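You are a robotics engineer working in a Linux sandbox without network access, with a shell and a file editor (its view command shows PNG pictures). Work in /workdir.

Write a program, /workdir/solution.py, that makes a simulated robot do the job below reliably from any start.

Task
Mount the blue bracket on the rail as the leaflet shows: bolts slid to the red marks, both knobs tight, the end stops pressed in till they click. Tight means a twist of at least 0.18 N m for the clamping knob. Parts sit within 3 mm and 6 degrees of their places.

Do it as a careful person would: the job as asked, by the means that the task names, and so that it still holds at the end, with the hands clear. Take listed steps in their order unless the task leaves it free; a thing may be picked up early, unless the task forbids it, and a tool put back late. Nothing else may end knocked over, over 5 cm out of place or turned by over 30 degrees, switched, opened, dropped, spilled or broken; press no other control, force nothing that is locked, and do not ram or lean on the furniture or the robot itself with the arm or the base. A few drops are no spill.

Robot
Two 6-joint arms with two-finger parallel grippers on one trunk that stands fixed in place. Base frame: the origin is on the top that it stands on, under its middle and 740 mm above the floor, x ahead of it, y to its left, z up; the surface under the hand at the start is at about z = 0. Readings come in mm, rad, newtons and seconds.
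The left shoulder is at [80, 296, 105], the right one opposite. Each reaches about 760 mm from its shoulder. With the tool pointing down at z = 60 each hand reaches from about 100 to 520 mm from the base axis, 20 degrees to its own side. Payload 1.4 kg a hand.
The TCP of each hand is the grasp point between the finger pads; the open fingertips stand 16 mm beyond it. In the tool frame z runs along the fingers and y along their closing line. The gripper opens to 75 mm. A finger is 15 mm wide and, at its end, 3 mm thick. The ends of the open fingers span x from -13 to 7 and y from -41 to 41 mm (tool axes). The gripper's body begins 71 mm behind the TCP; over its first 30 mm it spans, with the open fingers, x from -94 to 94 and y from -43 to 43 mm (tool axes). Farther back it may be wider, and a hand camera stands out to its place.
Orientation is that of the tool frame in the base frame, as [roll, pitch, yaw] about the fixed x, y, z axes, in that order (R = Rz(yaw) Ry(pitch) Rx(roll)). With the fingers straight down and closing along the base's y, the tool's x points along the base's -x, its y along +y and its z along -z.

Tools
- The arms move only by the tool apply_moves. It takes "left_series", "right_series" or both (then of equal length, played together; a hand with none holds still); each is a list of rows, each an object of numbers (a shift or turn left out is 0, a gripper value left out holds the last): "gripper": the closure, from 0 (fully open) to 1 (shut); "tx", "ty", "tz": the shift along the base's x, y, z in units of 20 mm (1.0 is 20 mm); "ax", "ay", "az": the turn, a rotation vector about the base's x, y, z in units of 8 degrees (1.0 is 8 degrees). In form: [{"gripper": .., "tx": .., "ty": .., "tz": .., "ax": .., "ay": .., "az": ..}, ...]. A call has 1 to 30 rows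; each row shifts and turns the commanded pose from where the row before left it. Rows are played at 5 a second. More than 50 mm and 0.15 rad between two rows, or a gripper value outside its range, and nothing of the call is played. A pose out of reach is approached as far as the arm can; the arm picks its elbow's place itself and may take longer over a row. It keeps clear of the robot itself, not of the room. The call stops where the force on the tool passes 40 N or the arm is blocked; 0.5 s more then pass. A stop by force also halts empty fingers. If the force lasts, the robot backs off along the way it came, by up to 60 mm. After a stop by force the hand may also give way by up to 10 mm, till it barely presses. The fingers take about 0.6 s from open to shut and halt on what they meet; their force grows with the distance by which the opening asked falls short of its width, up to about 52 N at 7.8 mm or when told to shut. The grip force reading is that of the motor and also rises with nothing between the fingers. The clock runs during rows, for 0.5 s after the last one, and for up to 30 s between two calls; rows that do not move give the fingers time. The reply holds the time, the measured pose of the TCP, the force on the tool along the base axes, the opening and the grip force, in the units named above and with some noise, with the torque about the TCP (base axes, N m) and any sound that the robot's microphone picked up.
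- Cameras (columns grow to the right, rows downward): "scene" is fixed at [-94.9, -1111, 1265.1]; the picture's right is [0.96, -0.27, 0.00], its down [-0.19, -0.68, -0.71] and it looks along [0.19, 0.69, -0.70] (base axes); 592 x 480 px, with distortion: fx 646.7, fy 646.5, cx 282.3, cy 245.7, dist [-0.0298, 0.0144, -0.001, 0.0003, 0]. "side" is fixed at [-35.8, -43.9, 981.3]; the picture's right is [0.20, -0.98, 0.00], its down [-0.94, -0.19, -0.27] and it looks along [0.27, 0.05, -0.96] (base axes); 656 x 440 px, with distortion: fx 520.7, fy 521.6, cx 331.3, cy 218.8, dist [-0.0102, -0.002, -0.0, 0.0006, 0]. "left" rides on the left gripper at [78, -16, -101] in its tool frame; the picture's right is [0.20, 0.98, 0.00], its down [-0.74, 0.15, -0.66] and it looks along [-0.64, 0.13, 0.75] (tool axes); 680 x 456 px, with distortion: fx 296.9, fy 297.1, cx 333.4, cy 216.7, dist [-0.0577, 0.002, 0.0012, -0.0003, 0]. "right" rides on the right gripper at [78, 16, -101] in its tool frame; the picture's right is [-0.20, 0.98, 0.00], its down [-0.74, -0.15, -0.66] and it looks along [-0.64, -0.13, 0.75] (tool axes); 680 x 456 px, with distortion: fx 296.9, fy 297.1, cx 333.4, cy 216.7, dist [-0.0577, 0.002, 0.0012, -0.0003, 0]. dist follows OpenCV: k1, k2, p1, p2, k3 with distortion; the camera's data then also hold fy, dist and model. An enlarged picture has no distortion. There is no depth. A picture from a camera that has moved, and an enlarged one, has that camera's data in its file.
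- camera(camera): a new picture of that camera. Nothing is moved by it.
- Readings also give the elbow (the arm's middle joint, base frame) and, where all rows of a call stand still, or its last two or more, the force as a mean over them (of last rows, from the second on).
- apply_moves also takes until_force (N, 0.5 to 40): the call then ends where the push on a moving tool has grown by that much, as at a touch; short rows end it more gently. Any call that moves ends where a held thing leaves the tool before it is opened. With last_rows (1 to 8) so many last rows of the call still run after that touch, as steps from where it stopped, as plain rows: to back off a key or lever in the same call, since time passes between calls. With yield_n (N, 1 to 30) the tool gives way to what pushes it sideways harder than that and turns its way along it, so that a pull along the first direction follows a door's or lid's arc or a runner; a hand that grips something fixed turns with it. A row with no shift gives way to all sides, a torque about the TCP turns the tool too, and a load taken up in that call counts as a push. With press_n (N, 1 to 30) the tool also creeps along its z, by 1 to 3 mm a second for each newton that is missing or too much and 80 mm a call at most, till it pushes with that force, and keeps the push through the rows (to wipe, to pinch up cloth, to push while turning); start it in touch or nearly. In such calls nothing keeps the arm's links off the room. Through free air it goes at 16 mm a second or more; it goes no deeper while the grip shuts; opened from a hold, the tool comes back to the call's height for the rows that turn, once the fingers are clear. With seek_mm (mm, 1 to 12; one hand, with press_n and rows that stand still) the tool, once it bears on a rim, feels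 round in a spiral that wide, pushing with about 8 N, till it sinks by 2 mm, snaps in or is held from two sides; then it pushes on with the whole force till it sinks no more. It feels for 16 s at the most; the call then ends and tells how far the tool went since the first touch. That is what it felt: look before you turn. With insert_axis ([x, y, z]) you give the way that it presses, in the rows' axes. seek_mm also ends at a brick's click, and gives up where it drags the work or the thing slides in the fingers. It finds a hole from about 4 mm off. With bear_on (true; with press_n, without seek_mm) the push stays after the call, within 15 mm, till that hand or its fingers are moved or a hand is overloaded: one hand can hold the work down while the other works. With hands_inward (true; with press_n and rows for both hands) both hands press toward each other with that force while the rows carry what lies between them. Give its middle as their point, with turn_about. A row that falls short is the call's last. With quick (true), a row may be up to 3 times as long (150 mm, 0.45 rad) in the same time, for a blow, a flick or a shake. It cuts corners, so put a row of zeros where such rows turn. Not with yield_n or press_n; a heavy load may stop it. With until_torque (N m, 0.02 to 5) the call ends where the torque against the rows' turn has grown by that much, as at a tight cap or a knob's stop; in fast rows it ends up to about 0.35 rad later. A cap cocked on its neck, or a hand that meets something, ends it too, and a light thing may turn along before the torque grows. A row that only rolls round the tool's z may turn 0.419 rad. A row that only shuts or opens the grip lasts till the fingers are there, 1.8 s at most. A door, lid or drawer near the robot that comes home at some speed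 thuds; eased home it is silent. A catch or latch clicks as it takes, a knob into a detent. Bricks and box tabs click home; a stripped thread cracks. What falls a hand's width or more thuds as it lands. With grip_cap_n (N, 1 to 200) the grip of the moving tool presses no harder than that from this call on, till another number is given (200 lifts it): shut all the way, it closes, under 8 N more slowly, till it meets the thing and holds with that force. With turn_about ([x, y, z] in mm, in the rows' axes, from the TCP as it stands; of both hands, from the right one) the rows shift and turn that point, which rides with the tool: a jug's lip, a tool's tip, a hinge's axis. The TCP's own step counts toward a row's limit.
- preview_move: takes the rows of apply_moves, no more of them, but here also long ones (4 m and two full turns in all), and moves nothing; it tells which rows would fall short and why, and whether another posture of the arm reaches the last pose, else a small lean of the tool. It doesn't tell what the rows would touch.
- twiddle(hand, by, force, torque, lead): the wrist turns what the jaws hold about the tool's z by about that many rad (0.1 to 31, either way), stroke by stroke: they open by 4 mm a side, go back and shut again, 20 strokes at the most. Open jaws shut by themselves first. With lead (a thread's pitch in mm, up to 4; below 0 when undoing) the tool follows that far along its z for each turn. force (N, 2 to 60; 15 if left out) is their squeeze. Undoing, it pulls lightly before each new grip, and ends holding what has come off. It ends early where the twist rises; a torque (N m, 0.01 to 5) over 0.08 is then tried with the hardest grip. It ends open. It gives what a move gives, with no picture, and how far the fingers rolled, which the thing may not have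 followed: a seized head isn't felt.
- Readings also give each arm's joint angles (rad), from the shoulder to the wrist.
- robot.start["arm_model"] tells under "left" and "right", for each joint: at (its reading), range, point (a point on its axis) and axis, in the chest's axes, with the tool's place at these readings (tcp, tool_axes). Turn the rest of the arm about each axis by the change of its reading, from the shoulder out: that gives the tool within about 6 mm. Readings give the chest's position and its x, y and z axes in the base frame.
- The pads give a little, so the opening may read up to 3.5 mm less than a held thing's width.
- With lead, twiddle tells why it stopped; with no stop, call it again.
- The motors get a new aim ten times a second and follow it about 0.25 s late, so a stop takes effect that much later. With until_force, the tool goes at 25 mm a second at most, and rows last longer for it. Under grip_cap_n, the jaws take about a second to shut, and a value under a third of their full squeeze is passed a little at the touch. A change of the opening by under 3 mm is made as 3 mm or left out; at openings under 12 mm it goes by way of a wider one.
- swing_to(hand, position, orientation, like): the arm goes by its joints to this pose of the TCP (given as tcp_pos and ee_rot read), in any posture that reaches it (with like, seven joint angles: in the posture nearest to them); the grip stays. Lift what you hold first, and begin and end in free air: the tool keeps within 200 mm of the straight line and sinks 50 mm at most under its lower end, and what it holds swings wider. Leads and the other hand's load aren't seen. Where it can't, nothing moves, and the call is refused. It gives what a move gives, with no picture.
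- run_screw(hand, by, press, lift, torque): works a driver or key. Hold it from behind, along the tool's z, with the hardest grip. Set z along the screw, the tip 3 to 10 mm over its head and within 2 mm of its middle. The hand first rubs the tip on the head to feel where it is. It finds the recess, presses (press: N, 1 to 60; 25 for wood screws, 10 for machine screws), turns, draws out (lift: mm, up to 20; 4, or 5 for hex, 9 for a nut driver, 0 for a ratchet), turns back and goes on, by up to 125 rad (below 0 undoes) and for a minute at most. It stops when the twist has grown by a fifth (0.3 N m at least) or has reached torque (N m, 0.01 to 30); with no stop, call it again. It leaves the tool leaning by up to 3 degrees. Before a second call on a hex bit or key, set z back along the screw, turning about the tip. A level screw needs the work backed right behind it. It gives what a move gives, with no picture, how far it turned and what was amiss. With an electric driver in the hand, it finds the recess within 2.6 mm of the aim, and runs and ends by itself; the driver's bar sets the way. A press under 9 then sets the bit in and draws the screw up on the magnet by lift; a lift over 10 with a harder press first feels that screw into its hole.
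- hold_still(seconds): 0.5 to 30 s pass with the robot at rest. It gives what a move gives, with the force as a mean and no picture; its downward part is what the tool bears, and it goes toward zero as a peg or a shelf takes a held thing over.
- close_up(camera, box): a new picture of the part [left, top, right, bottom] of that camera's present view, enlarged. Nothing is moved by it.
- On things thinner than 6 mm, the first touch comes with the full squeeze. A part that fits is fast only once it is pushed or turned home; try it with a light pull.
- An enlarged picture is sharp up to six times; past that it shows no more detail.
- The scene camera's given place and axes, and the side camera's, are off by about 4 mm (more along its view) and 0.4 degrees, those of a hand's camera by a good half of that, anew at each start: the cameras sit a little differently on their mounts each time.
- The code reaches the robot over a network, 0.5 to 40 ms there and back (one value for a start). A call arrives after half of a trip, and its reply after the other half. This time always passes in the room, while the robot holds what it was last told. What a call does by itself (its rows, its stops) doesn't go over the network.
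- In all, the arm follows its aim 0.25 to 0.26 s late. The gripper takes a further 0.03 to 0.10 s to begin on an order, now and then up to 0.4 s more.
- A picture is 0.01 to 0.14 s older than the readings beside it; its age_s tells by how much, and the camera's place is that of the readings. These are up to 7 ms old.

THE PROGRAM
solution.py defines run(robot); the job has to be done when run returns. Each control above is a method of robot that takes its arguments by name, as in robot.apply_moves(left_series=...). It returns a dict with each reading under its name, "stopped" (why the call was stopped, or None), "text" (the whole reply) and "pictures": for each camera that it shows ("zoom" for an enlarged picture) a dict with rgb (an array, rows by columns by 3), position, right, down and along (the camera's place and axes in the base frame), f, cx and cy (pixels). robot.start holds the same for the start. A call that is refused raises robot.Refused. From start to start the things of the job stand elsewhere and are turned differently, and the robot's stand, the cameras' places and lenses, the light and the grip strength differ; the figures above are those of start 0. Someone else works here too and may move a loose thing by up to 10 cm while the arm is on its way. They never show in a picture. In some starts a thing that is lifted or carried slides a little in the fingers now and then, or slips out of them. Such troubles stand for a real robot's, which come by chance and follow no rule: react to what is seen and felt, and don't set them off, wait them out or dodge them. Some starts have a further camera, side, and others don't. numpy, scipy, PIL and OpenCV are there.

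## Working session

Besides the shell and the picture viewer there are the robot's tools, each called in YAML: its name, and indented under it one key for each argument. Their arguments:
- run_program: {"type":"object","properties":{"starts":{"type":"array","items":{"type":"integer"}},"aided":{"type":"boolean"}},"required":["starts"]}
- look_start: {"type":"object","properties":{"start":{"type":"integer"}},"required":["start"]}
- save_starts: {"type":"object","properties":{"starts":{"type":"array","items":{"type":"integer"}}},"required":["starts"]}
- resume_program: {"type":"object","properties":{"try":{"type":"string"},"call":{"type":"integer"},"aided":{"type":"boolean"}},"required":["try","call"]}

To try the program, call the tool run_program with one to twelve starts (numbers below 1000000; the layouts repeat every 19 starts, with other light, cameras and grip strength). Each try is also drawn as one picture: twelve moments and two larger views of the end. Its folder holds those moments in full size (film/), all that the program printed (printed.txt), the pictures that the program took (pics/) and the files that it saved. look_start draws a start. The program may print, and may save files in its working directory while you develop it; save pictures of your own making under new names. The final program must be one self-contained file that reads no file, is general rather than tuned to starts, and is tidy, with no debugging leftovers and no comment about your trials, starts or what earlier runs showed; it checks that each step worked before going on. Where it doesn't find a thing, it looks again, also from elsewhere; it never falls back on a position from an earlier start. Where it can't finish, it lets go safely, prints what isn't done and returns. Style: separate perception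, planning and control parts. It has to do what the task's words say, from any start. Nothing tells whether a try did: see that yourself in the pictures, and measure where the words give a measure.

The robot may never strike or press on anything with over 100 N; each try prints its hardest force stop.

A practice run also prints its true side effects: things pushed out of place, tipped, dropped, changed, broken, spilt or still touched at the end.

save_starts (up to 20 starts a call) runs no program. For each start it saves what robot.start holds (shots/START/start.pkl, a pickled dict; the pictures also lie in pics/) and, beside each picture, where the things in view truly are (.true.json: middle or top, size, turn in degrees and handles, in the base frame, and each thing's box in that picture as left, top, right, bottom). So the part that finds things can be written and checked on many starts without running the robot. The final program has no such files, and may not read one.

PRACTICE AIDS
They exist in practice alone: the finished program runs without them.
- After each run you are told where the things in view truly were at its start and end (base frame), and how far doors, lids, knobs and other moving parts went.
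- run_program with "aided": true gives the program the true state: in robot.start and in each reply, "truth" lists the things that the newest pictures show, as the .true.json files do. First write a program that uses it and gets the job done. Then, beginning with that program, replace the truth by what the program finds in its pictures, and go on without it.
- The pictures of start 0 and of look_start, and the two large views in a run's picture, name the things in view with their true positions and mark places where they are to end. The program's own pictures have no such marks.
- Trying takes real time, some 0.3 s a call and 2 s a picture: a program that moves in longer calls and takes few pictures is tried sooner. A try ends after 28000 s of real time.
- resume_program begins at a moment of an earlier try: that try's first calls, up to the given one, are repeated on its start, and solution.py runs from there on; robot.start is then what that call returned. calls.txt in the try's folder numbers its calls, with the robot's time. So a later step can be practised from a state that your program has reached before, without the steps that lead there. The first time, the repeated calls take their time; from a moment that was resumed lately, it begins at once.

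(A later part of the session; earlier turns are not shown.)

run_program:
  starts: [114,116,117,118,119,121,125,126,128,130,134,148]

```text
start 114: the program ran to its end; ended at 1887 s after 1258 calls; force stops 0; side effects: none; picture: runs/037_start114/film.png
truly, at the start (base frame, mm): slotted rail middle [198.0, 47.0, 27.0], turned 179.0 degrees; angle bracket middle [297.0, -205.0, 35.0], turned -90.0 degrees; short slot bolt middle [326.0, 322.0, 28.0], turned 74.0 degrees; gold washer middle [226.0, 305.0, 23.0], turned -111.0 degrees; short slot bolt middle [286.0, 302.0, 28.0], turned -78.0 degrees; gold washer middle [201.0, 239.0, 23.0], turned -111.0 degrees; clamping knob middle [209.0, -149.0, 24.0], turned -54.0 degrees; end stop middle [237.0, -315.0, 24.0], turned -90.0 degrees; clamping knob middle [236.0, -262.0, 24.0], turned 109.0 degrees; end stop middle [297.0, -315.0, 24.0], turned -90.0 degrees; rail leaflet middle [543.0, 121.0, 133.0], turned -75.0 degrees; bracket board middle [265.0, -240.0, 10.0], turned -90.0 degrees; short bolt board middle [250.0, 285.0, 12.0], turned -111.0 degrees
truly, at the end (base frame, mm): slotted rail middle [198.0, 47.0, 27.0], turned 179.0 degrees; angle bracket middle [197.0, 41.0, 77.0], turned 179.0 degrees; short slot bolt middle [236.0, 46.0, 59.0], turned -4.0 degrees; gold washer middle [160.0, 48.0, 61.0], turned -140.0 degrees; short slot bolt middle [159.0, 48.0, 59.0], turned 175.0 degrees; gold washer middle [236.0, 46.0, 61.0], turned -104.0 degrees; clamping knob middle [159.0, 48.0, 75.0], turned 83.0 degrees; end stop middle [120.0, 48.0, 58.0], turned 179.0 degrees; clamping knob middle [236.0, 46.0, 75.0], turned -116.0 degrees; end stop middle [276.0, 46.0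, 58.0], turned -2.0 degrees; blue cloth middle [135.0, -682.0, 20.0], its own corners [[141.0, -562.0, 1.0], [179.0, -674.0, 3.0], [58.0, -740.0, 1.0], [79.0, -615.0, 1.0]], 29% lying open; short bolt board middle [250.0, 285.0, 12.0], turned -111.0 degrees; bracket board middle [265.0, -240.0, 10.0], turned -90.0 degrees
Trouble: the right arm stopped: stopped in row 30 (right hand): the held thing left the tool; the commanded pose is now the measured one
The bracket is mounted: both knobs are tight and both end stops have clicked.

start 116: the program ran to its end; ended at 2078 s after 1288 calls; force stops 0; side effects: none; picture: runs/037_start116/film.png
truly, at the start (base frame, mm): slotted rail middle [234.0, -8.0, 27.0], turned 5.0 degrees; angle bracket middle [297.0, -205.0, 35.0], turned -90.0 degrees; short slot bolt middle [284.0, 217.0, 28.0], turned 81.0 degrees; gold washer middle [227.0, 318.0, 23.0], turned -106.0 degrees; short slot bolt middle [355.0, 305.0, 6.0], turned 163.0 degrees; gold washer middle [208.0, 250.0, 23.0], turned -106.0 degrees; clamping knob middle [142.0, -172.0, 14.0], turned -173.0 degrees; end stop middle [237.0, -315.0, 24.0], turned -90.0 degrees; clamping knob middle [207.0, -214.0, 24.0], turned -65.0 degrees; end stop middle [297.0, -315.0, 24.0], turned -90.0 degrees; short bolt board middle [253.0, 300.0, 12.0], turned -106.0 degrees; bracket board middle [265.0, -240.0, 10.0], turned -90.0 degrees; rail leaflet middle [514.0, 116.0, 133.0], turned -96.0 degrees
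truly, at the end (base frame, mm): slotted rail middle [234.0, -8.0, 27.0], turned 5.0 degrees; angle bracket middle [237.0, -2.0, 77.0], turned 6.0 degrees; short slot bolt middle [272.0, -4.0, 59.0], turned 1.0 degrees; gold washer middle [197.0, -11.0, 61.0], turned 76.0 degrees; short slot bolt middle [197.0, -11.0, 59.0], turned 2.0 degrees; gold washer middle [271.0, -4.0, 61.0], turned 65.0 degrees; clamping knob middle [197.0, -11.0, 75.0], turned 72.0 degrees; end stop middle [156.0, -15.0, 58.0], turned -176.0 degrees; clamping knob middle [272.0, -4.0, 75.0], turned -33.0 degrees; end stop middle [312.0, -1.0, 58.0], turned 5.0 degrees; blue cloth middle [135.0, -682.0, 20.0], its own corners [[141.0, -562.0, 1.0], [179.0, -674.0, 3.0], [58.0, -740.0, 1.0], [79.0, -615.0, 1.0]], 29% lying open; short bolt board middle [253.0, 300.0, 12.0], turned -106.0 degrees; bracket board middle [265.0, -240.0, 10.0], turned -90.0 degrees
Trouble: the end stop isn't where it was
The bracket is mounted: both knobs are tight and both end stops have clicked.

start 117: the program ran to its end; ended at 1632 s after 1043 calls; force stops 0; side effects: none; picture: runs/037_start117/film.png
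truly, at the start (base frame, mm): slotted rail middle [203.0, -20.0, 27.0], turned -11.0 degrees; angle bracket middle [309.0, -262.0, 35.0], turned 70.0 degrees; short slot bolt middle [221.0, 319.0, 28.0], turned 136.0 degrees; gold washer middle [250.0, 263.0, 23.0], turned -86.0 degrees; short slot bolt middle [270.0, 327.0, 28.0], turned 173.0 degrees; gold washer middle [256.0, 193.0, 23.0], turned -86.0 degrees; clamping knob middle [214.0, -203.0, 24.0], turned 82.0 degrees; end stop middle [237.0, -365.0, 24.0], turned -90.0 degrees; clamping knob middle [225.0, -289.0, 24.0], turned -90.0 degrees; end stop middle [297.0, -365.0, 24.0], turned -90.0 degrees; short bolt board middle [281.0, 256.0, 12.0], turned -86.0 degrees; bracket board middle [265.0, -290.0, 10.0], turned -90.0 degrees; rail leaflet middle [484.0, 14.0, 133.0], turned -95.0 degrees
truly, at the end (base frame, mm): slotted rail middle [203.0, -20.0, 27.0], turned -11.0 degrees; angle bracket middle [204.0, -14.0, 77.0], turned -11.0 degrees; short slot bolt middle [240.0, -27.0, 59.0], turned -15.0 degrees; gold washer middle [167.0, -13.0, 61.0], turned 89.0 degrees; short slot bolt middle [167.0, -13.0, 59.0], turned 165.0 degrees; gold washer middle [241.0, -27.0, 61.0], turned 141.0 degrees; clamping knob middle [167.0, -13.0, 75.0], turned -138.0 degrees; end stop middle [126.0, -5.0, 58.0], turned -11.0 degrees; clamping knob middle [240.0, -27.0, 75.0], turned 65.0 degrees; end stop middle [280.0, -35.0, 58.0], turned -11.0 degrees; blue cloth middle [135.0, -732.0, 20.0], its own corners [[141.0, -612.0, 1.0], [179.0, -724.0, 3.0], [58.0, -790.0, 1.0], [79.0, -665.0, 1.0]], 29% lying open; bracket board middle [265.0, -290.0, 10.0], turned -90.0 degrees; short bolt board middle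 [281.0, 256.0, 12.0], turned -86.0 degrees
The bracket is mounted: both knobs are tight and both end stops have clicked.

start 118: the program ran to its end; ended at 2053 s after 1385 calls; force stops 0; side effects: none; picture: runs/037_start118/film.png
truly, at the start (base frame, mm): slotted rail middle [240.0, 21.0, 27.0], turned 176.0 degrees; angle bracket middle [297.0, -266.0, 35.0], turned -74.0 degrees; short slot bolt middle [299.0, 272.0, 28.0], turned 23.0 degrees; gold washer middle [253.0, 203.0, 23.0], turned -69.0 degrees; short slot bolt middle [232.0, 291.0, 28.0], turned -147.0 degrees; gold washer middle [277.0, 138.0, 23.0], turned -69.0 degrees; clamping knob middle [225.0, -221.0, 24.0], turned -90.0 degrees; end stop middle [237.0, -365.0, 24.0], turned -90.0 degrees; clamping knob middle [223.0, -329.0, 24.0], turned -94.0 degrees; end stop middle [297.0, -365.0, 24.0], turned -90.0 degrees; bracket board middle [265.0, -290.0, 10.0], turned -90.0 degrees; short bolt board middle [284.0, 204.0, 12.0], turned -69.0 degrees; rail leaflet middle [544.0, -28.0, 133.0], turned -91.0 degrees
truly, at the end (base frame, mm): slotted rail middle [240.0, 21.0, 27.0], turned 176.0 degrees; angle bracket middle [239.0, 15.0, 77.0], turned 176.0 degrees; short slot bolt middle [278.0, 18.0, 59.0], turned 172.0 degrees; gold washer middle [202.0, 23.0, 61.0], turned 39.0 degrees; short slot bolt middle [202.0, 24.0, 59.0], turned 172.0 degrees; gold washer middle [278.0, 18.0, 61.0], turned 98.0 degrees; clamping knob middle [202.0, 24.0, 75.0], turned 44.0 degrees; end stop middle [318.0, 15.0, 58.0], turned -6.0 degrees; clamping knob middle [278.0, 18.0, 75.0], turned 68.0 degrees; end stop middle [162.0, 27.0, 58.0], turned -5.0 degrees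; blue cloth middle [135.0, -732.0, 20.0], its own corners [[141.0, -612.0, 1.0], [179.0, -724.0, 3.0], [58.0, -790.0, 1.0], [79.0, -665.0, 1.0]], 29% lying open; bracket board middle [265.0, -290.0, 10.0], turned -90.0 degrees; short bolt board middle [284.0, 205.0, 12.0], turned -69.0 degrees
Trouble: the rail isn't where it was
Trouble: the rail isn't where it was
The bracket is mounted: both knobs are tight and both end stops have clicked.

start 119: the program ran to its end; ended at 1797 s after 1196 calls; force stops 0; side effects: none; picture: runs/037_start119/film.png
truly, at the start (base frame, mm): slotted rail middle [215.0, 2.0, 27.0], turned -17.0 degrees; angle bracket middle [338.0, -167.0, 34.0], turned -2.0 degrees; short slot bolt middle [255.0, 206.0, 28.0], turned 153.0 degrees; gold washer middle [230.0, 320.0, 23.0], turned -99.0 degrees; short slot bolt middle [217.0, 372.0, 28.0], turned 31.0 degrees; gold washer middle [219.0, 251.0, 23.0], turned -99.0 degrees; clamping knob middle [230.0, -183.0, 24.0], turned 83.0 degrees; end stop middle [237.0, -315.0, 24.0], turned -90.0 degrees; clamping knob middle [225.0, -239.0, 24.0], turned -90.0 degrees; end stop middle [297.0, -315.0, 24.0], turned -90.0 degrees; short bolt board middle [258.0, 306.0, 12.0], turned -99.0 degrees; bracket board middle [265.0, -240.0, 10.0], turned -90.0 degrees; rail leaflet middle [518.0, 116.0, 133.0], turned -106.0 degrees
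truly, at the end (base frame, mm): slotted rail middle [215.0, 2.0, 27.0], turned -17.0 degrees; angle bracket middle [216.0, 8.0, 77.0], turned -17.0 degrees; short slot bolt middle [252.0, -9.0, 59.0], turned -21.0 degrees; gold washer middle [180.0, 13.0, 61.0], turned 47.0 degrees; gold washer middle [252.0, -9.0, 61.0], turned -174.0 degrees; clamping knob middle [179.0, 13.0, 75.0], turned 65.0 degrees; end stop middle [140.0, 25.0, 58.0], turned -17.0 degrees; clamping knob middle [252.0, -9.0, 75.0], turned 78.0 degrees; end stop middle [290.0, -21.0, 58.0], turned 162.0 degrees; blue cloth middle [135.0, -682.0, 20.0], its own corners [[141.0, -562.0, 1.0], [179.0, -674.0, 3.0], [58.0, -740.0, 1.0], [79.0, -615.0, 1.0]], 29% lying open; short bolt board middle [258.0, 306.0, 12.0], turned -99.0 degrees; bracket board middle [265.0, -240.0, 10.0], turned -90.0 degrees
Trouble: the end stop isn't where it was
The bracket is mounted: both knobs are tight and both end stops have clicked.

start 121: the program ran to its end; ended at 1972 s after 1207 calls; force stops 0; side effects: none; picture: runs/037_start121/film.png
truly, at the start (base frame, mm): slotted rail middle [192.0, -2.0, 27.0], turned -40.0 degrees; angle bracket middle [297.0, -205.0, 35.0], turned -90.0 degrees; short slot bolt middle [339.0, 339.0, 9.0], turned -73.0 degrees; gold washer middle [209.0, 323.0, 23.0], turned -67.0 degrees; short slot bolt middle [266.0, 323.0, 28.0], turned -173.0 degrees; gold washer middle [236.0, 258.0, 23.0], turned -67.0 degrees; clamping knob middle [225.0, -171.0, 24.0], turned -90.0 degrees; end stop middle [237.0, -315.0, 24.0], turned -90.0 degrees; clamping knob middle [238.0, -260.0, 24.0], turned -114.0 degrees; end stop middle [297.0, -315.0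, 24.0], turned -90.0 degrees; bracket board middle [265.0, -240.0, 10.0], turned -90.0 degrees; short bolt board middle [241.0, 325.0, 12.0], turned -67.0 degrees; rail leaflet middle [542.0, 110.0, 133.0], turned -103.0 degrees
truly, at the end (base frame, mm): slotted rail middle [192.0, -2.0, 27.0], turned -40.0 degrees; angle bracket middle [195.0, 4.0, 77.0], turned -40.0 degrees; short slot bolt middle [222.0, -27.0, 59.0], turned -44.0 degrees; gold washer middle [164.0, 22.0, 61.0], turned 179.0 degrees; short slot bolt middle [163.0, 22.0, 59.0], turned -45.0 degrees; gold washer middle [222.0, -27.0, 61.0], turned 104.0 degrees; clamping knob middle [222.0, -27.0, 75.0], turned -47.0 degrees; end stop middle [251.0, -52.0, 58.0], turned 140.0 degrees; clamping knob middle [163.0, 22.0, 75.0], turned 16.0 degrees; end stop middle [133.0, 49.0, 58.0], turned -40.0 degrees; blue cloth middle [135.0, -682.0, 20.0], its own corners [[141.0, -562.0, 1.0], [179.0, -674.0, 3.0], [58.0, -740.0, 1.0], [79.0, -615.0, 1.0]], 29% lying open; short bolt board middle [240.0, 326.0, 12.0], turned -67.0 degrees; bracket board middle [265.0, -240.0, 10.0], turned -90.0 degrees
Trouble: the knob isn't where it was
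The bracket is mounted: both knobs are tight and both end stops have clicked.

start 125: the program ran to its end; ended at 1821 s after 1169 calls; force stops 0; side effects: none; picture: runs/037_start125/film.png
truly, at the start (base frame, mm): slotted rail middle [273.0, 28.0, 27.0], turned 14.0 degrees; angle bracket middle [320.0, -130.0, 35.0], turned 45.0 degrees; short slot bolt middle [212.0, 405.0, 28.0], turned -167.0 degrees; gold washer middle [232.0, 324.0, 23.0], turned -79.0 degrees; short slot bolt middle [327.0, 246.0, 28.0], turned -158.0 degrees; gold washer middle [245.0, 255.0, 23.0], turned -79.0 degrees; clamping knob middle [209.0, -91.0, 24.0], turned -95.0 degrees; end stop middle [237.0, -265.0, 24.0], turned -90.0 degrees; clamping knob middle [225.0, -189.0, 24.0], turned -90.0 degrees; end stop middle [326.0, -262.0, 19.0], turned 18.0 degrees; short bolt board middle [263.0, 320.0, 12.0], turned -79.0 degrees; bracket board middle [265.0, -190.0, 10.0], turned -90.0 degrees; rail leaflet middle [576.0, 96.0, 133.0], turned -91.0 degrees; blue cloth middle [135.0, -632.0, 20.0], its own corners [[141.0, -512.0, 1.0], [179.0, -624.0, 3.0], [58.0, -690.0, 1.0], [79.0, -565.0, 1.0]], 29% lying open
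truly, at the end (base frame, mm): slotted rail middle [273.0, 28.0, 27.0], turned 14.0 degrees; angle bracket middle [272.0, 34.0, 77.0], turned 14.0 degrees; short slot bolt middle [237.0, 19.0, 59.0], turned 10.0 degrees; gold washer middle [237.0, 19.0, 61.0], turned -148.0 degrees; short slot bolt middle [311.0, 37.0, 59.0], turned 10.0 degrees; gold washer middle [311.0, 37.0, 61.0], turned -169.0 degrees; clamping knob middle [237.0, 19.0, 75.0], turned -102.0 degrees; end stop middle [349.0, 46.0, 58.0], turned -166.0 degrees; clamping knob middle [311.0, 37.0, 75.0], turned 7.0 degrees; end stop middle [197.0, 10.0, 58.0], turned 13.0 degrees; blue cloth middle [135.0, -632.0, 20.0], its own corners [[141.0, -512.0, 1.0], [179.0, -624.0, 3.0], [58.0, -690.0, 1.0], [79.0, -565.0, 1.0]], 29% lying open; short bolt board middle [263.0, 320.0, 12.0], turned -79.0 degrees; bracket board middle [265.0, -190.0, 10.0], turned -90.0 degrees
The bracket is mounted: both knobs are tight and both end stops have clicked.

start 126: the program ran to its end; ended at 1551 s after 1011 calls; force stops 0; side effects: none; picture: runs/037_start126/film.png
truly, at the start (base frame, mm): slotted rail middle [245.0, -14.0, 27.0], turned 149.0 degrees; angle bracket middle [297.0, -205.0, 35.0], turned -90.0 degrees; short slot bolt middle [289.0, 185.0, 28.0], turned 91.0 degrees; gold washer middle [234.0, 294.0, 23.0], turned -100.0 degrees; short slot bolt middle [284.0, 329.0, 28.0], turned 172.0 degrees; gold washer middle [222.0, 225.0, 23.0], turned -100.0 degrees; clamping knob middle [190.0, -149.0, 12.0], turned -155.0 degrees; end stop middle [237.0, -315.0, 24.0], turned -90.0 degrees; clamping knob middle [225.0, -239.0, 24.0], turned -90.0 degrees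; end stop middle [297.0, -315.0, 24.0], turned -90.0 degrees; short bolt board middle [262.0, 279.0, 12.0], turned -100.0 degrees; bracket board middle [265.0, -240.0, 10.0], turned -90.0 degrees; rail leaflet middle [554.0, 33.0, 133.0], turned -87.0 degrees
truly, at the end (base frame, mm): slotted rail middle [245.0, -14.0, 27.0], turned 149.0 degrees; angle bracket middle [242.0, -20.0, 77.0], turned 149.0 degrees; short slot bolt middle [278.0, -34.0, 59.0], turned 145.0 degrees; gold washer middle [212.0, 5.0, 61.0], turned -99.0 degrees; short slot bolt middle [212.0, 5.0, 59.0], turned -34.0 degrees; gold washer middle [278.0, -34.0, 61.0], turned 101.0 degrees; clamping knob middle [212.0, 5.0, 75.0], turned -8.0 degrees; end stop middle [312.0, -54.0, 58.0], turned -31.0 degrees; clamping knob middle [278.0, -34.0, 75.0], turned 15.0 degrees; end stop middle [178.0, 26.0, 58.0], turned 149.0 degrees; blue cloth middle [135.0, -682.0, 20.0], its own corners [[141.0, -562.0, 1.0], [179.0, -674.0, 3.0], [58.0, -740.0, 1.0], [79.0, -615.0, 1.0]], 29% lying open; short bolt board middle [262.0, 279.0, 12.0], turned -100.0 degrees; bracket board middle [265.0, -240.0, 10.0], turned -90.0 degrees
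The bracket is mounted: both knobs are tight and both end stops have clicked.

start 128: the program ran to its end; ended at 1669 s after 1064 calls; force stops 0; side effects: none; picture: runs/037_start128/film.png
truly, at the start (base frame, mm): slotted rail middle [279.0, -21.0, 27.0], turned -179.0 degrees; angle bracket middle [297.0, -205.0, 35.0], turned -90.0 degrees; short slot bolt middle [258.0, 322.0, 28.0], turned -139.0 degrees; gold washer middle [231.0, 285.0, 23.0], turned -95.0 degrees; short slot bolt middle [261.0, 362.0, 28.0], turned -140.0 degrees; gold washer middle [225.0, 215.0, 23.0], turned -95.0 degrees; clamping knob middle [208.0, -182.0, 24.0], turned -92.0 degrees; end stop middle [237.0, -315.0, 24.0], turned -90.0 degrees; clamping knob middle [225.0, -239.0, 24.0], turned -90.0 degrees; end stop middle [297.0, -315.0, 24.0], turned -90.0 degrees; short bolt board middle [261.0, 272.0, 12.0], turned -95.0 degrees; bracket board middle [265.0, -240.0, 10.0], turned -90.0 degrees; rail leaflet middle [554.0, 100.0, 133.0], turned -87.0 degrees
truly, at the end (base frame, mm): slotted rail middle [279.0, -21.0, 27.0], turned -179.0 degrees; angle bracket middle [278.0, -27.0, 77.0], turned -179.0 degrees; short slot bolt middle [317.0, -20.0, 59.0], turned 177.0 degrees; gold washer middle [317.0, -21.0, 61.0], turned -94.0 degrees; short slot bolt middle [240.0, -22.0, 59.0], turned -3.0 degrees; gold washer middle [241.0, -22.0, 61.0], turned -1.0 degrees; clamping knob middle [240.0, -22.0, 75.0], turned 42.0 degrees; end stop middle [357.0, -20.0, 58.0], turned 1.0 degrees; clamping knob middle [317.0, -20.0, 75.0], turned 100.0 degrees; end stop middle [201.0, -22.0, 58.0], turned 1.0 degrees; blue cloth middle [135.0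, -682.0, 20.0], its own corners [[141.0, -562.0, 1.0], [179.0, -674.0, 3.0], [58.0, -740.0, 1.0], [79.0, -615.0, 1.0]], 29% lying open; short bolt board middle [261.0, 272.0, 12.0], turned -95.0 degrees; bracket board middle [265.0, -240.0, 10.0], turned -90.0 degrees
Trouble: the knob isn't where it was
The bracket is mounted: both knobs are tight and both end stops have clicked.

start 130: the program ran to its end; ended at 1844 s after 1204 calls; force stops 0; side effects: none; picture: runs/037_start130/film.png
truly, at the start (base frame, mm): slotted rail middle [237.0, 2.0, 27.0], turned -33.0 degrees; angle bracket middle [350.0, -234.0, 32.0], turned 128.0 degrees; short slot bolt middle [268.0, 344.0, 28.0], turned 110.0 degrees; gold washer middle [207.0, 274.0, 23.0], turned -76.0 degrees; short slot bolt middle [302.0, 187.0, 28.0], turned 99.0 degrees; gold washer middle [224.0, 206.0, 23.0], turned -76.0 degrees; clamping knob middle [225.0, -221.0, 24.0], turned -90.0 degrees; end stop middle [237.0, -365.0, 24.0], turned -90.0 degrees; clamping knob middle [225.0, -289.0, 24.0], turned -90.0 degrees; end stop middle [297.0, -365.0, 24.0], turned -90.0 degrees; bracket board middle [265.0, -290.0, 10.0], turned -90.0 degrees; short bolt board middle [238.0, 271.0, 12.0], turned -76.0 degrees; rail leaflet middle [542.0, 43.0, 133.0], turned -92.0 degrees; left tub board middle [460.0, 345.0, -229.0], turned -90.0 degrees
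truly, at the end (base frame, mm): slotted rail middle [237.0, 2.0, 27.0], turned -33.0 degrees; angle bracket middle [239.0, 7.0, 77.0], turned -33.0 degrees; short slot bolt middle [204.0, 24.0, 59.0], turned -38.0 degrees; gold washer middle [270.0, -20.0, 61.0], turned 98.0 degrees; short slot bolt middle [270.0, -20.0, 59.0], turned 143.0 degrees; gold washer middle [204.0, 23.0, 61.0], turned 134.0 degrees; clamping knob middle [270.0, -20.0, 75.0], turned 46.0 degrees; end stop middle [302.0, -41.0, 58.0], turned 147.0 degrees; clamping knob middle [204.0, 24.0, 75.0], turned 84.0 degrees; end stop middle [172.0, 45.0, 58.0], turned -33.0 degrees; blue cloth middle [135.0, -732.0, 20.0], its own corners [[141.0, -612.0, 1.0], [179.0, -724.0, 3.0], [58.0, -790.0, 1.0], [79.0, -665.0, 1.0]], 29% lying open; bracket board middle [265.0, -290.0, 10.0], turned -90.0 degrees; short bolt board middle [238.0, 271.0, 12.0], turned -76.0 degrees
The bracket is mounted: both knobs are tight and both end stops have clicked.

start 134: the program ran to its end; ended at 2178 s after 1278 calls; force stops 0; side effects: none; picture: runs/037_start134/film.png
truly, at the start (base frame, mm): slotted rail middle [213.0, -6.0, 27.0], turned -28.0 degrees; angle bracket middle [343.0, -158.0, 33.0], turned -172.0 degrees; short slot bolt middle [305.0, 405.0, 6.0], turned -90.0 degrees; gold washer middle [220.0, 299.0, 23.0], turned -98.0 degrees; short slot bolt middle [288.0, 154.0, 6.0], turned -84.0 degrees; gold washer middle [210.0, 230.0, 23.0], turned -98.0 degrees; clamping knob middle [217.0, -176.0, 24.0], turned -108.0 degrees; end stop middle [237.0, -315.0, 24.0], turned -90.0 degrees; clamping knob middle [225.0, -239.0, 24.0], turned -90.0 degrees;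 end stop middle [338.0, -326.0, 15.0], turned 0.0 degrees; bracket board middle [265.0, -240.0, 10.0], turned -90.0 degrees; short bolt board middle [248.0, 285.0, 12.0], turned -98.0 degrees; rail leaflet middle [556.0, 114.0, 133.0], turned -80.0 degrees
truly, at the end (base frame, mm): slotted rail middle [213.0, -6.0, 27.0], turned -28.0 degrees; angle bracket middle [215.0, -1.0, 77.0], turned -28.0 degrees; gold washer middle [180.0, 12.0, 61.0], turned 54.0 degrees; short slot bolt middle [246.0, -24.0, 59.0], turned 148.0 degrees; gold washer middle [246.0, -24.0, 61.0], turned 64.0 degrees; clamping knob middle [246.0, -24.0, 75.0], turned -120.0 degrees; end stop middle [144.0, 31.0, 58.0], turned -27.0 degrees; clamping knob middle [180.0, 11.0, 75.0], turned 90.0 degrees; end stop middle [282.0, -43.0, 58.0], turned 151.0 degrees; blue cloth middle [135.0, -682.0, 20.0], its own corners [[141.0, -562.0, 1.0], [179.0, -674.0, 3.0], [58.0, -740.0, 1.0], [79.0, -615.0, 1.0]], 29% lying open; short bolt board middle [248.0, 285.0, 12.0], turned -98.0 degrees; bracket board middle [264.0, -240.0, 10.0], turned -90.0 degrees
Trouble: the bolt isn't where it was
Trouble: the hand can't be held steady over the knob
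The bracket is mounted: both knobs are tight and both end stops have clicked.

start 148: the program ran to its end; ended at 2575 s after 1543 calls; force stops 0; side effects: none; picture: runs/037_start148/film.png
truly, at the start (base frame, mm): slotted rail middle [196.0, 116.0, 27.0], turned -4.0 degrees; angle bracket middle [247.0, -224.0, 35.0], turned -111.0 degrees; short slot bolt middle [263.0, 324.0, 28.0], turned -163.0 degrees; gold washer middle [180.0, 295.0, 23.0], turned -90.0 degrees; short slot bolt middle [171.0, 423.0, 9.0], turned 12.0 degrees; gold washer middle [180.0, 225.0, 23.0], turned -90.0 degrees; clamping knob middle [88.0, -148.0, 12.0], turned 131.0 degrees; end stop middle [187.0, -315.0, 24.0], turned -90.0 degrees; clamping knob middle [175.0, -239.0, 24.0], turned -90.0 degrees; end stop middle [247.0, -315.0, 24.0], turned -90.0 degrees; short bolt board middle [210.0, 285.0, 12.0], turned -90.0 degrees; rail leaflet middle [513.0, 101.0, 133.0], turned -97.0 degrees; bracket board middle [215.0, -240.0, 10.0], turned -90.0 degrees
truly, at the end (base frame, mm): slotted rail middle [196.0, 116.0, 27.0], turned -4.0 degrees; angle bracket middle [196.0, 122.0, 77.0], turned -4.0 degrees; short slot bolt middle [158.0, 119.0, 59.0], turned 172.0 degrees; gold washer middle [159.0, 119.0, 61.0], turned 151.0 degrees; short slot bolt middle [233.0, 114.0, 59.0], turned -8.0 degrees; gold washer middle [233.0, 114.0, 61.0], turned -169.0 degrees; clamping knob middle [233.0, 114.0, 75.0], turned -81.0 degrees; end stop middle [274.0, 111.0, 58.0], turned -4.0 degrees; clamping knob middle [158.0, 119.0, 75.0], turned -53.0 degrees; end stop middle [118.0, 121.0, 58.0], turned 177.0 degrees; blue cloth middle [85.0, -682.0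, 20.0], its own corners [[91.0, -562.0, 1.0], [129.0, -674.0, 3.0], [8.0, -740.0, 1.0], [29.0, -615.0, 1.0]], 29% lying open; short bolt board middle [210.0, 285.0, 12.0], turned -90.0 degrees; bracket board middle [215.0, -240.0, 10.0], turned -90.0 degrees
Trouble: the bolt isn't where it was
Trouble: the right arm stopped: stopped in row 9 (right hand): the held thing left the tool; the commanded pose is now the measured one
The bracket is mounted: both knobs are tight and both end stops have clicked.
```

```bash
cd /workdir; ls; cmp solution.py tmp/solution037.py && echo same; ls runs | tail -15; cat runs/037_start116/printed.txt; ls runs/037_start116; ls runs/037_start116/pics | wc -l
```

```text
__pycache__
build
dev
pics
runs
shots
solution.py
src
start0
tmp
tools
view
same
036_start115
036_start129
036_start97
037_start114
037_start116
037_start117
037_start118
037_start119
037_start121
037_start125
037_start126
037_start128
037_start130
037_start134
037_start148
Trouble: the end stop isn't where it was
The bracket is mounted: both knobs are tight and both end stops have clicked.
calls.txt
film
film.png
pics
printed.txt
solution.py
766
```

```bash
cd /workdir; wc -l src/*
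```

```text
   218 src/a_geometry.py
   161 src/b_shapes.py
   491 src/c_perception.py
   568 src/d_planning.py
   285 src/e_control.py
   203 src/f_survey.py
   598 src/g_job.py
  2524 total
```

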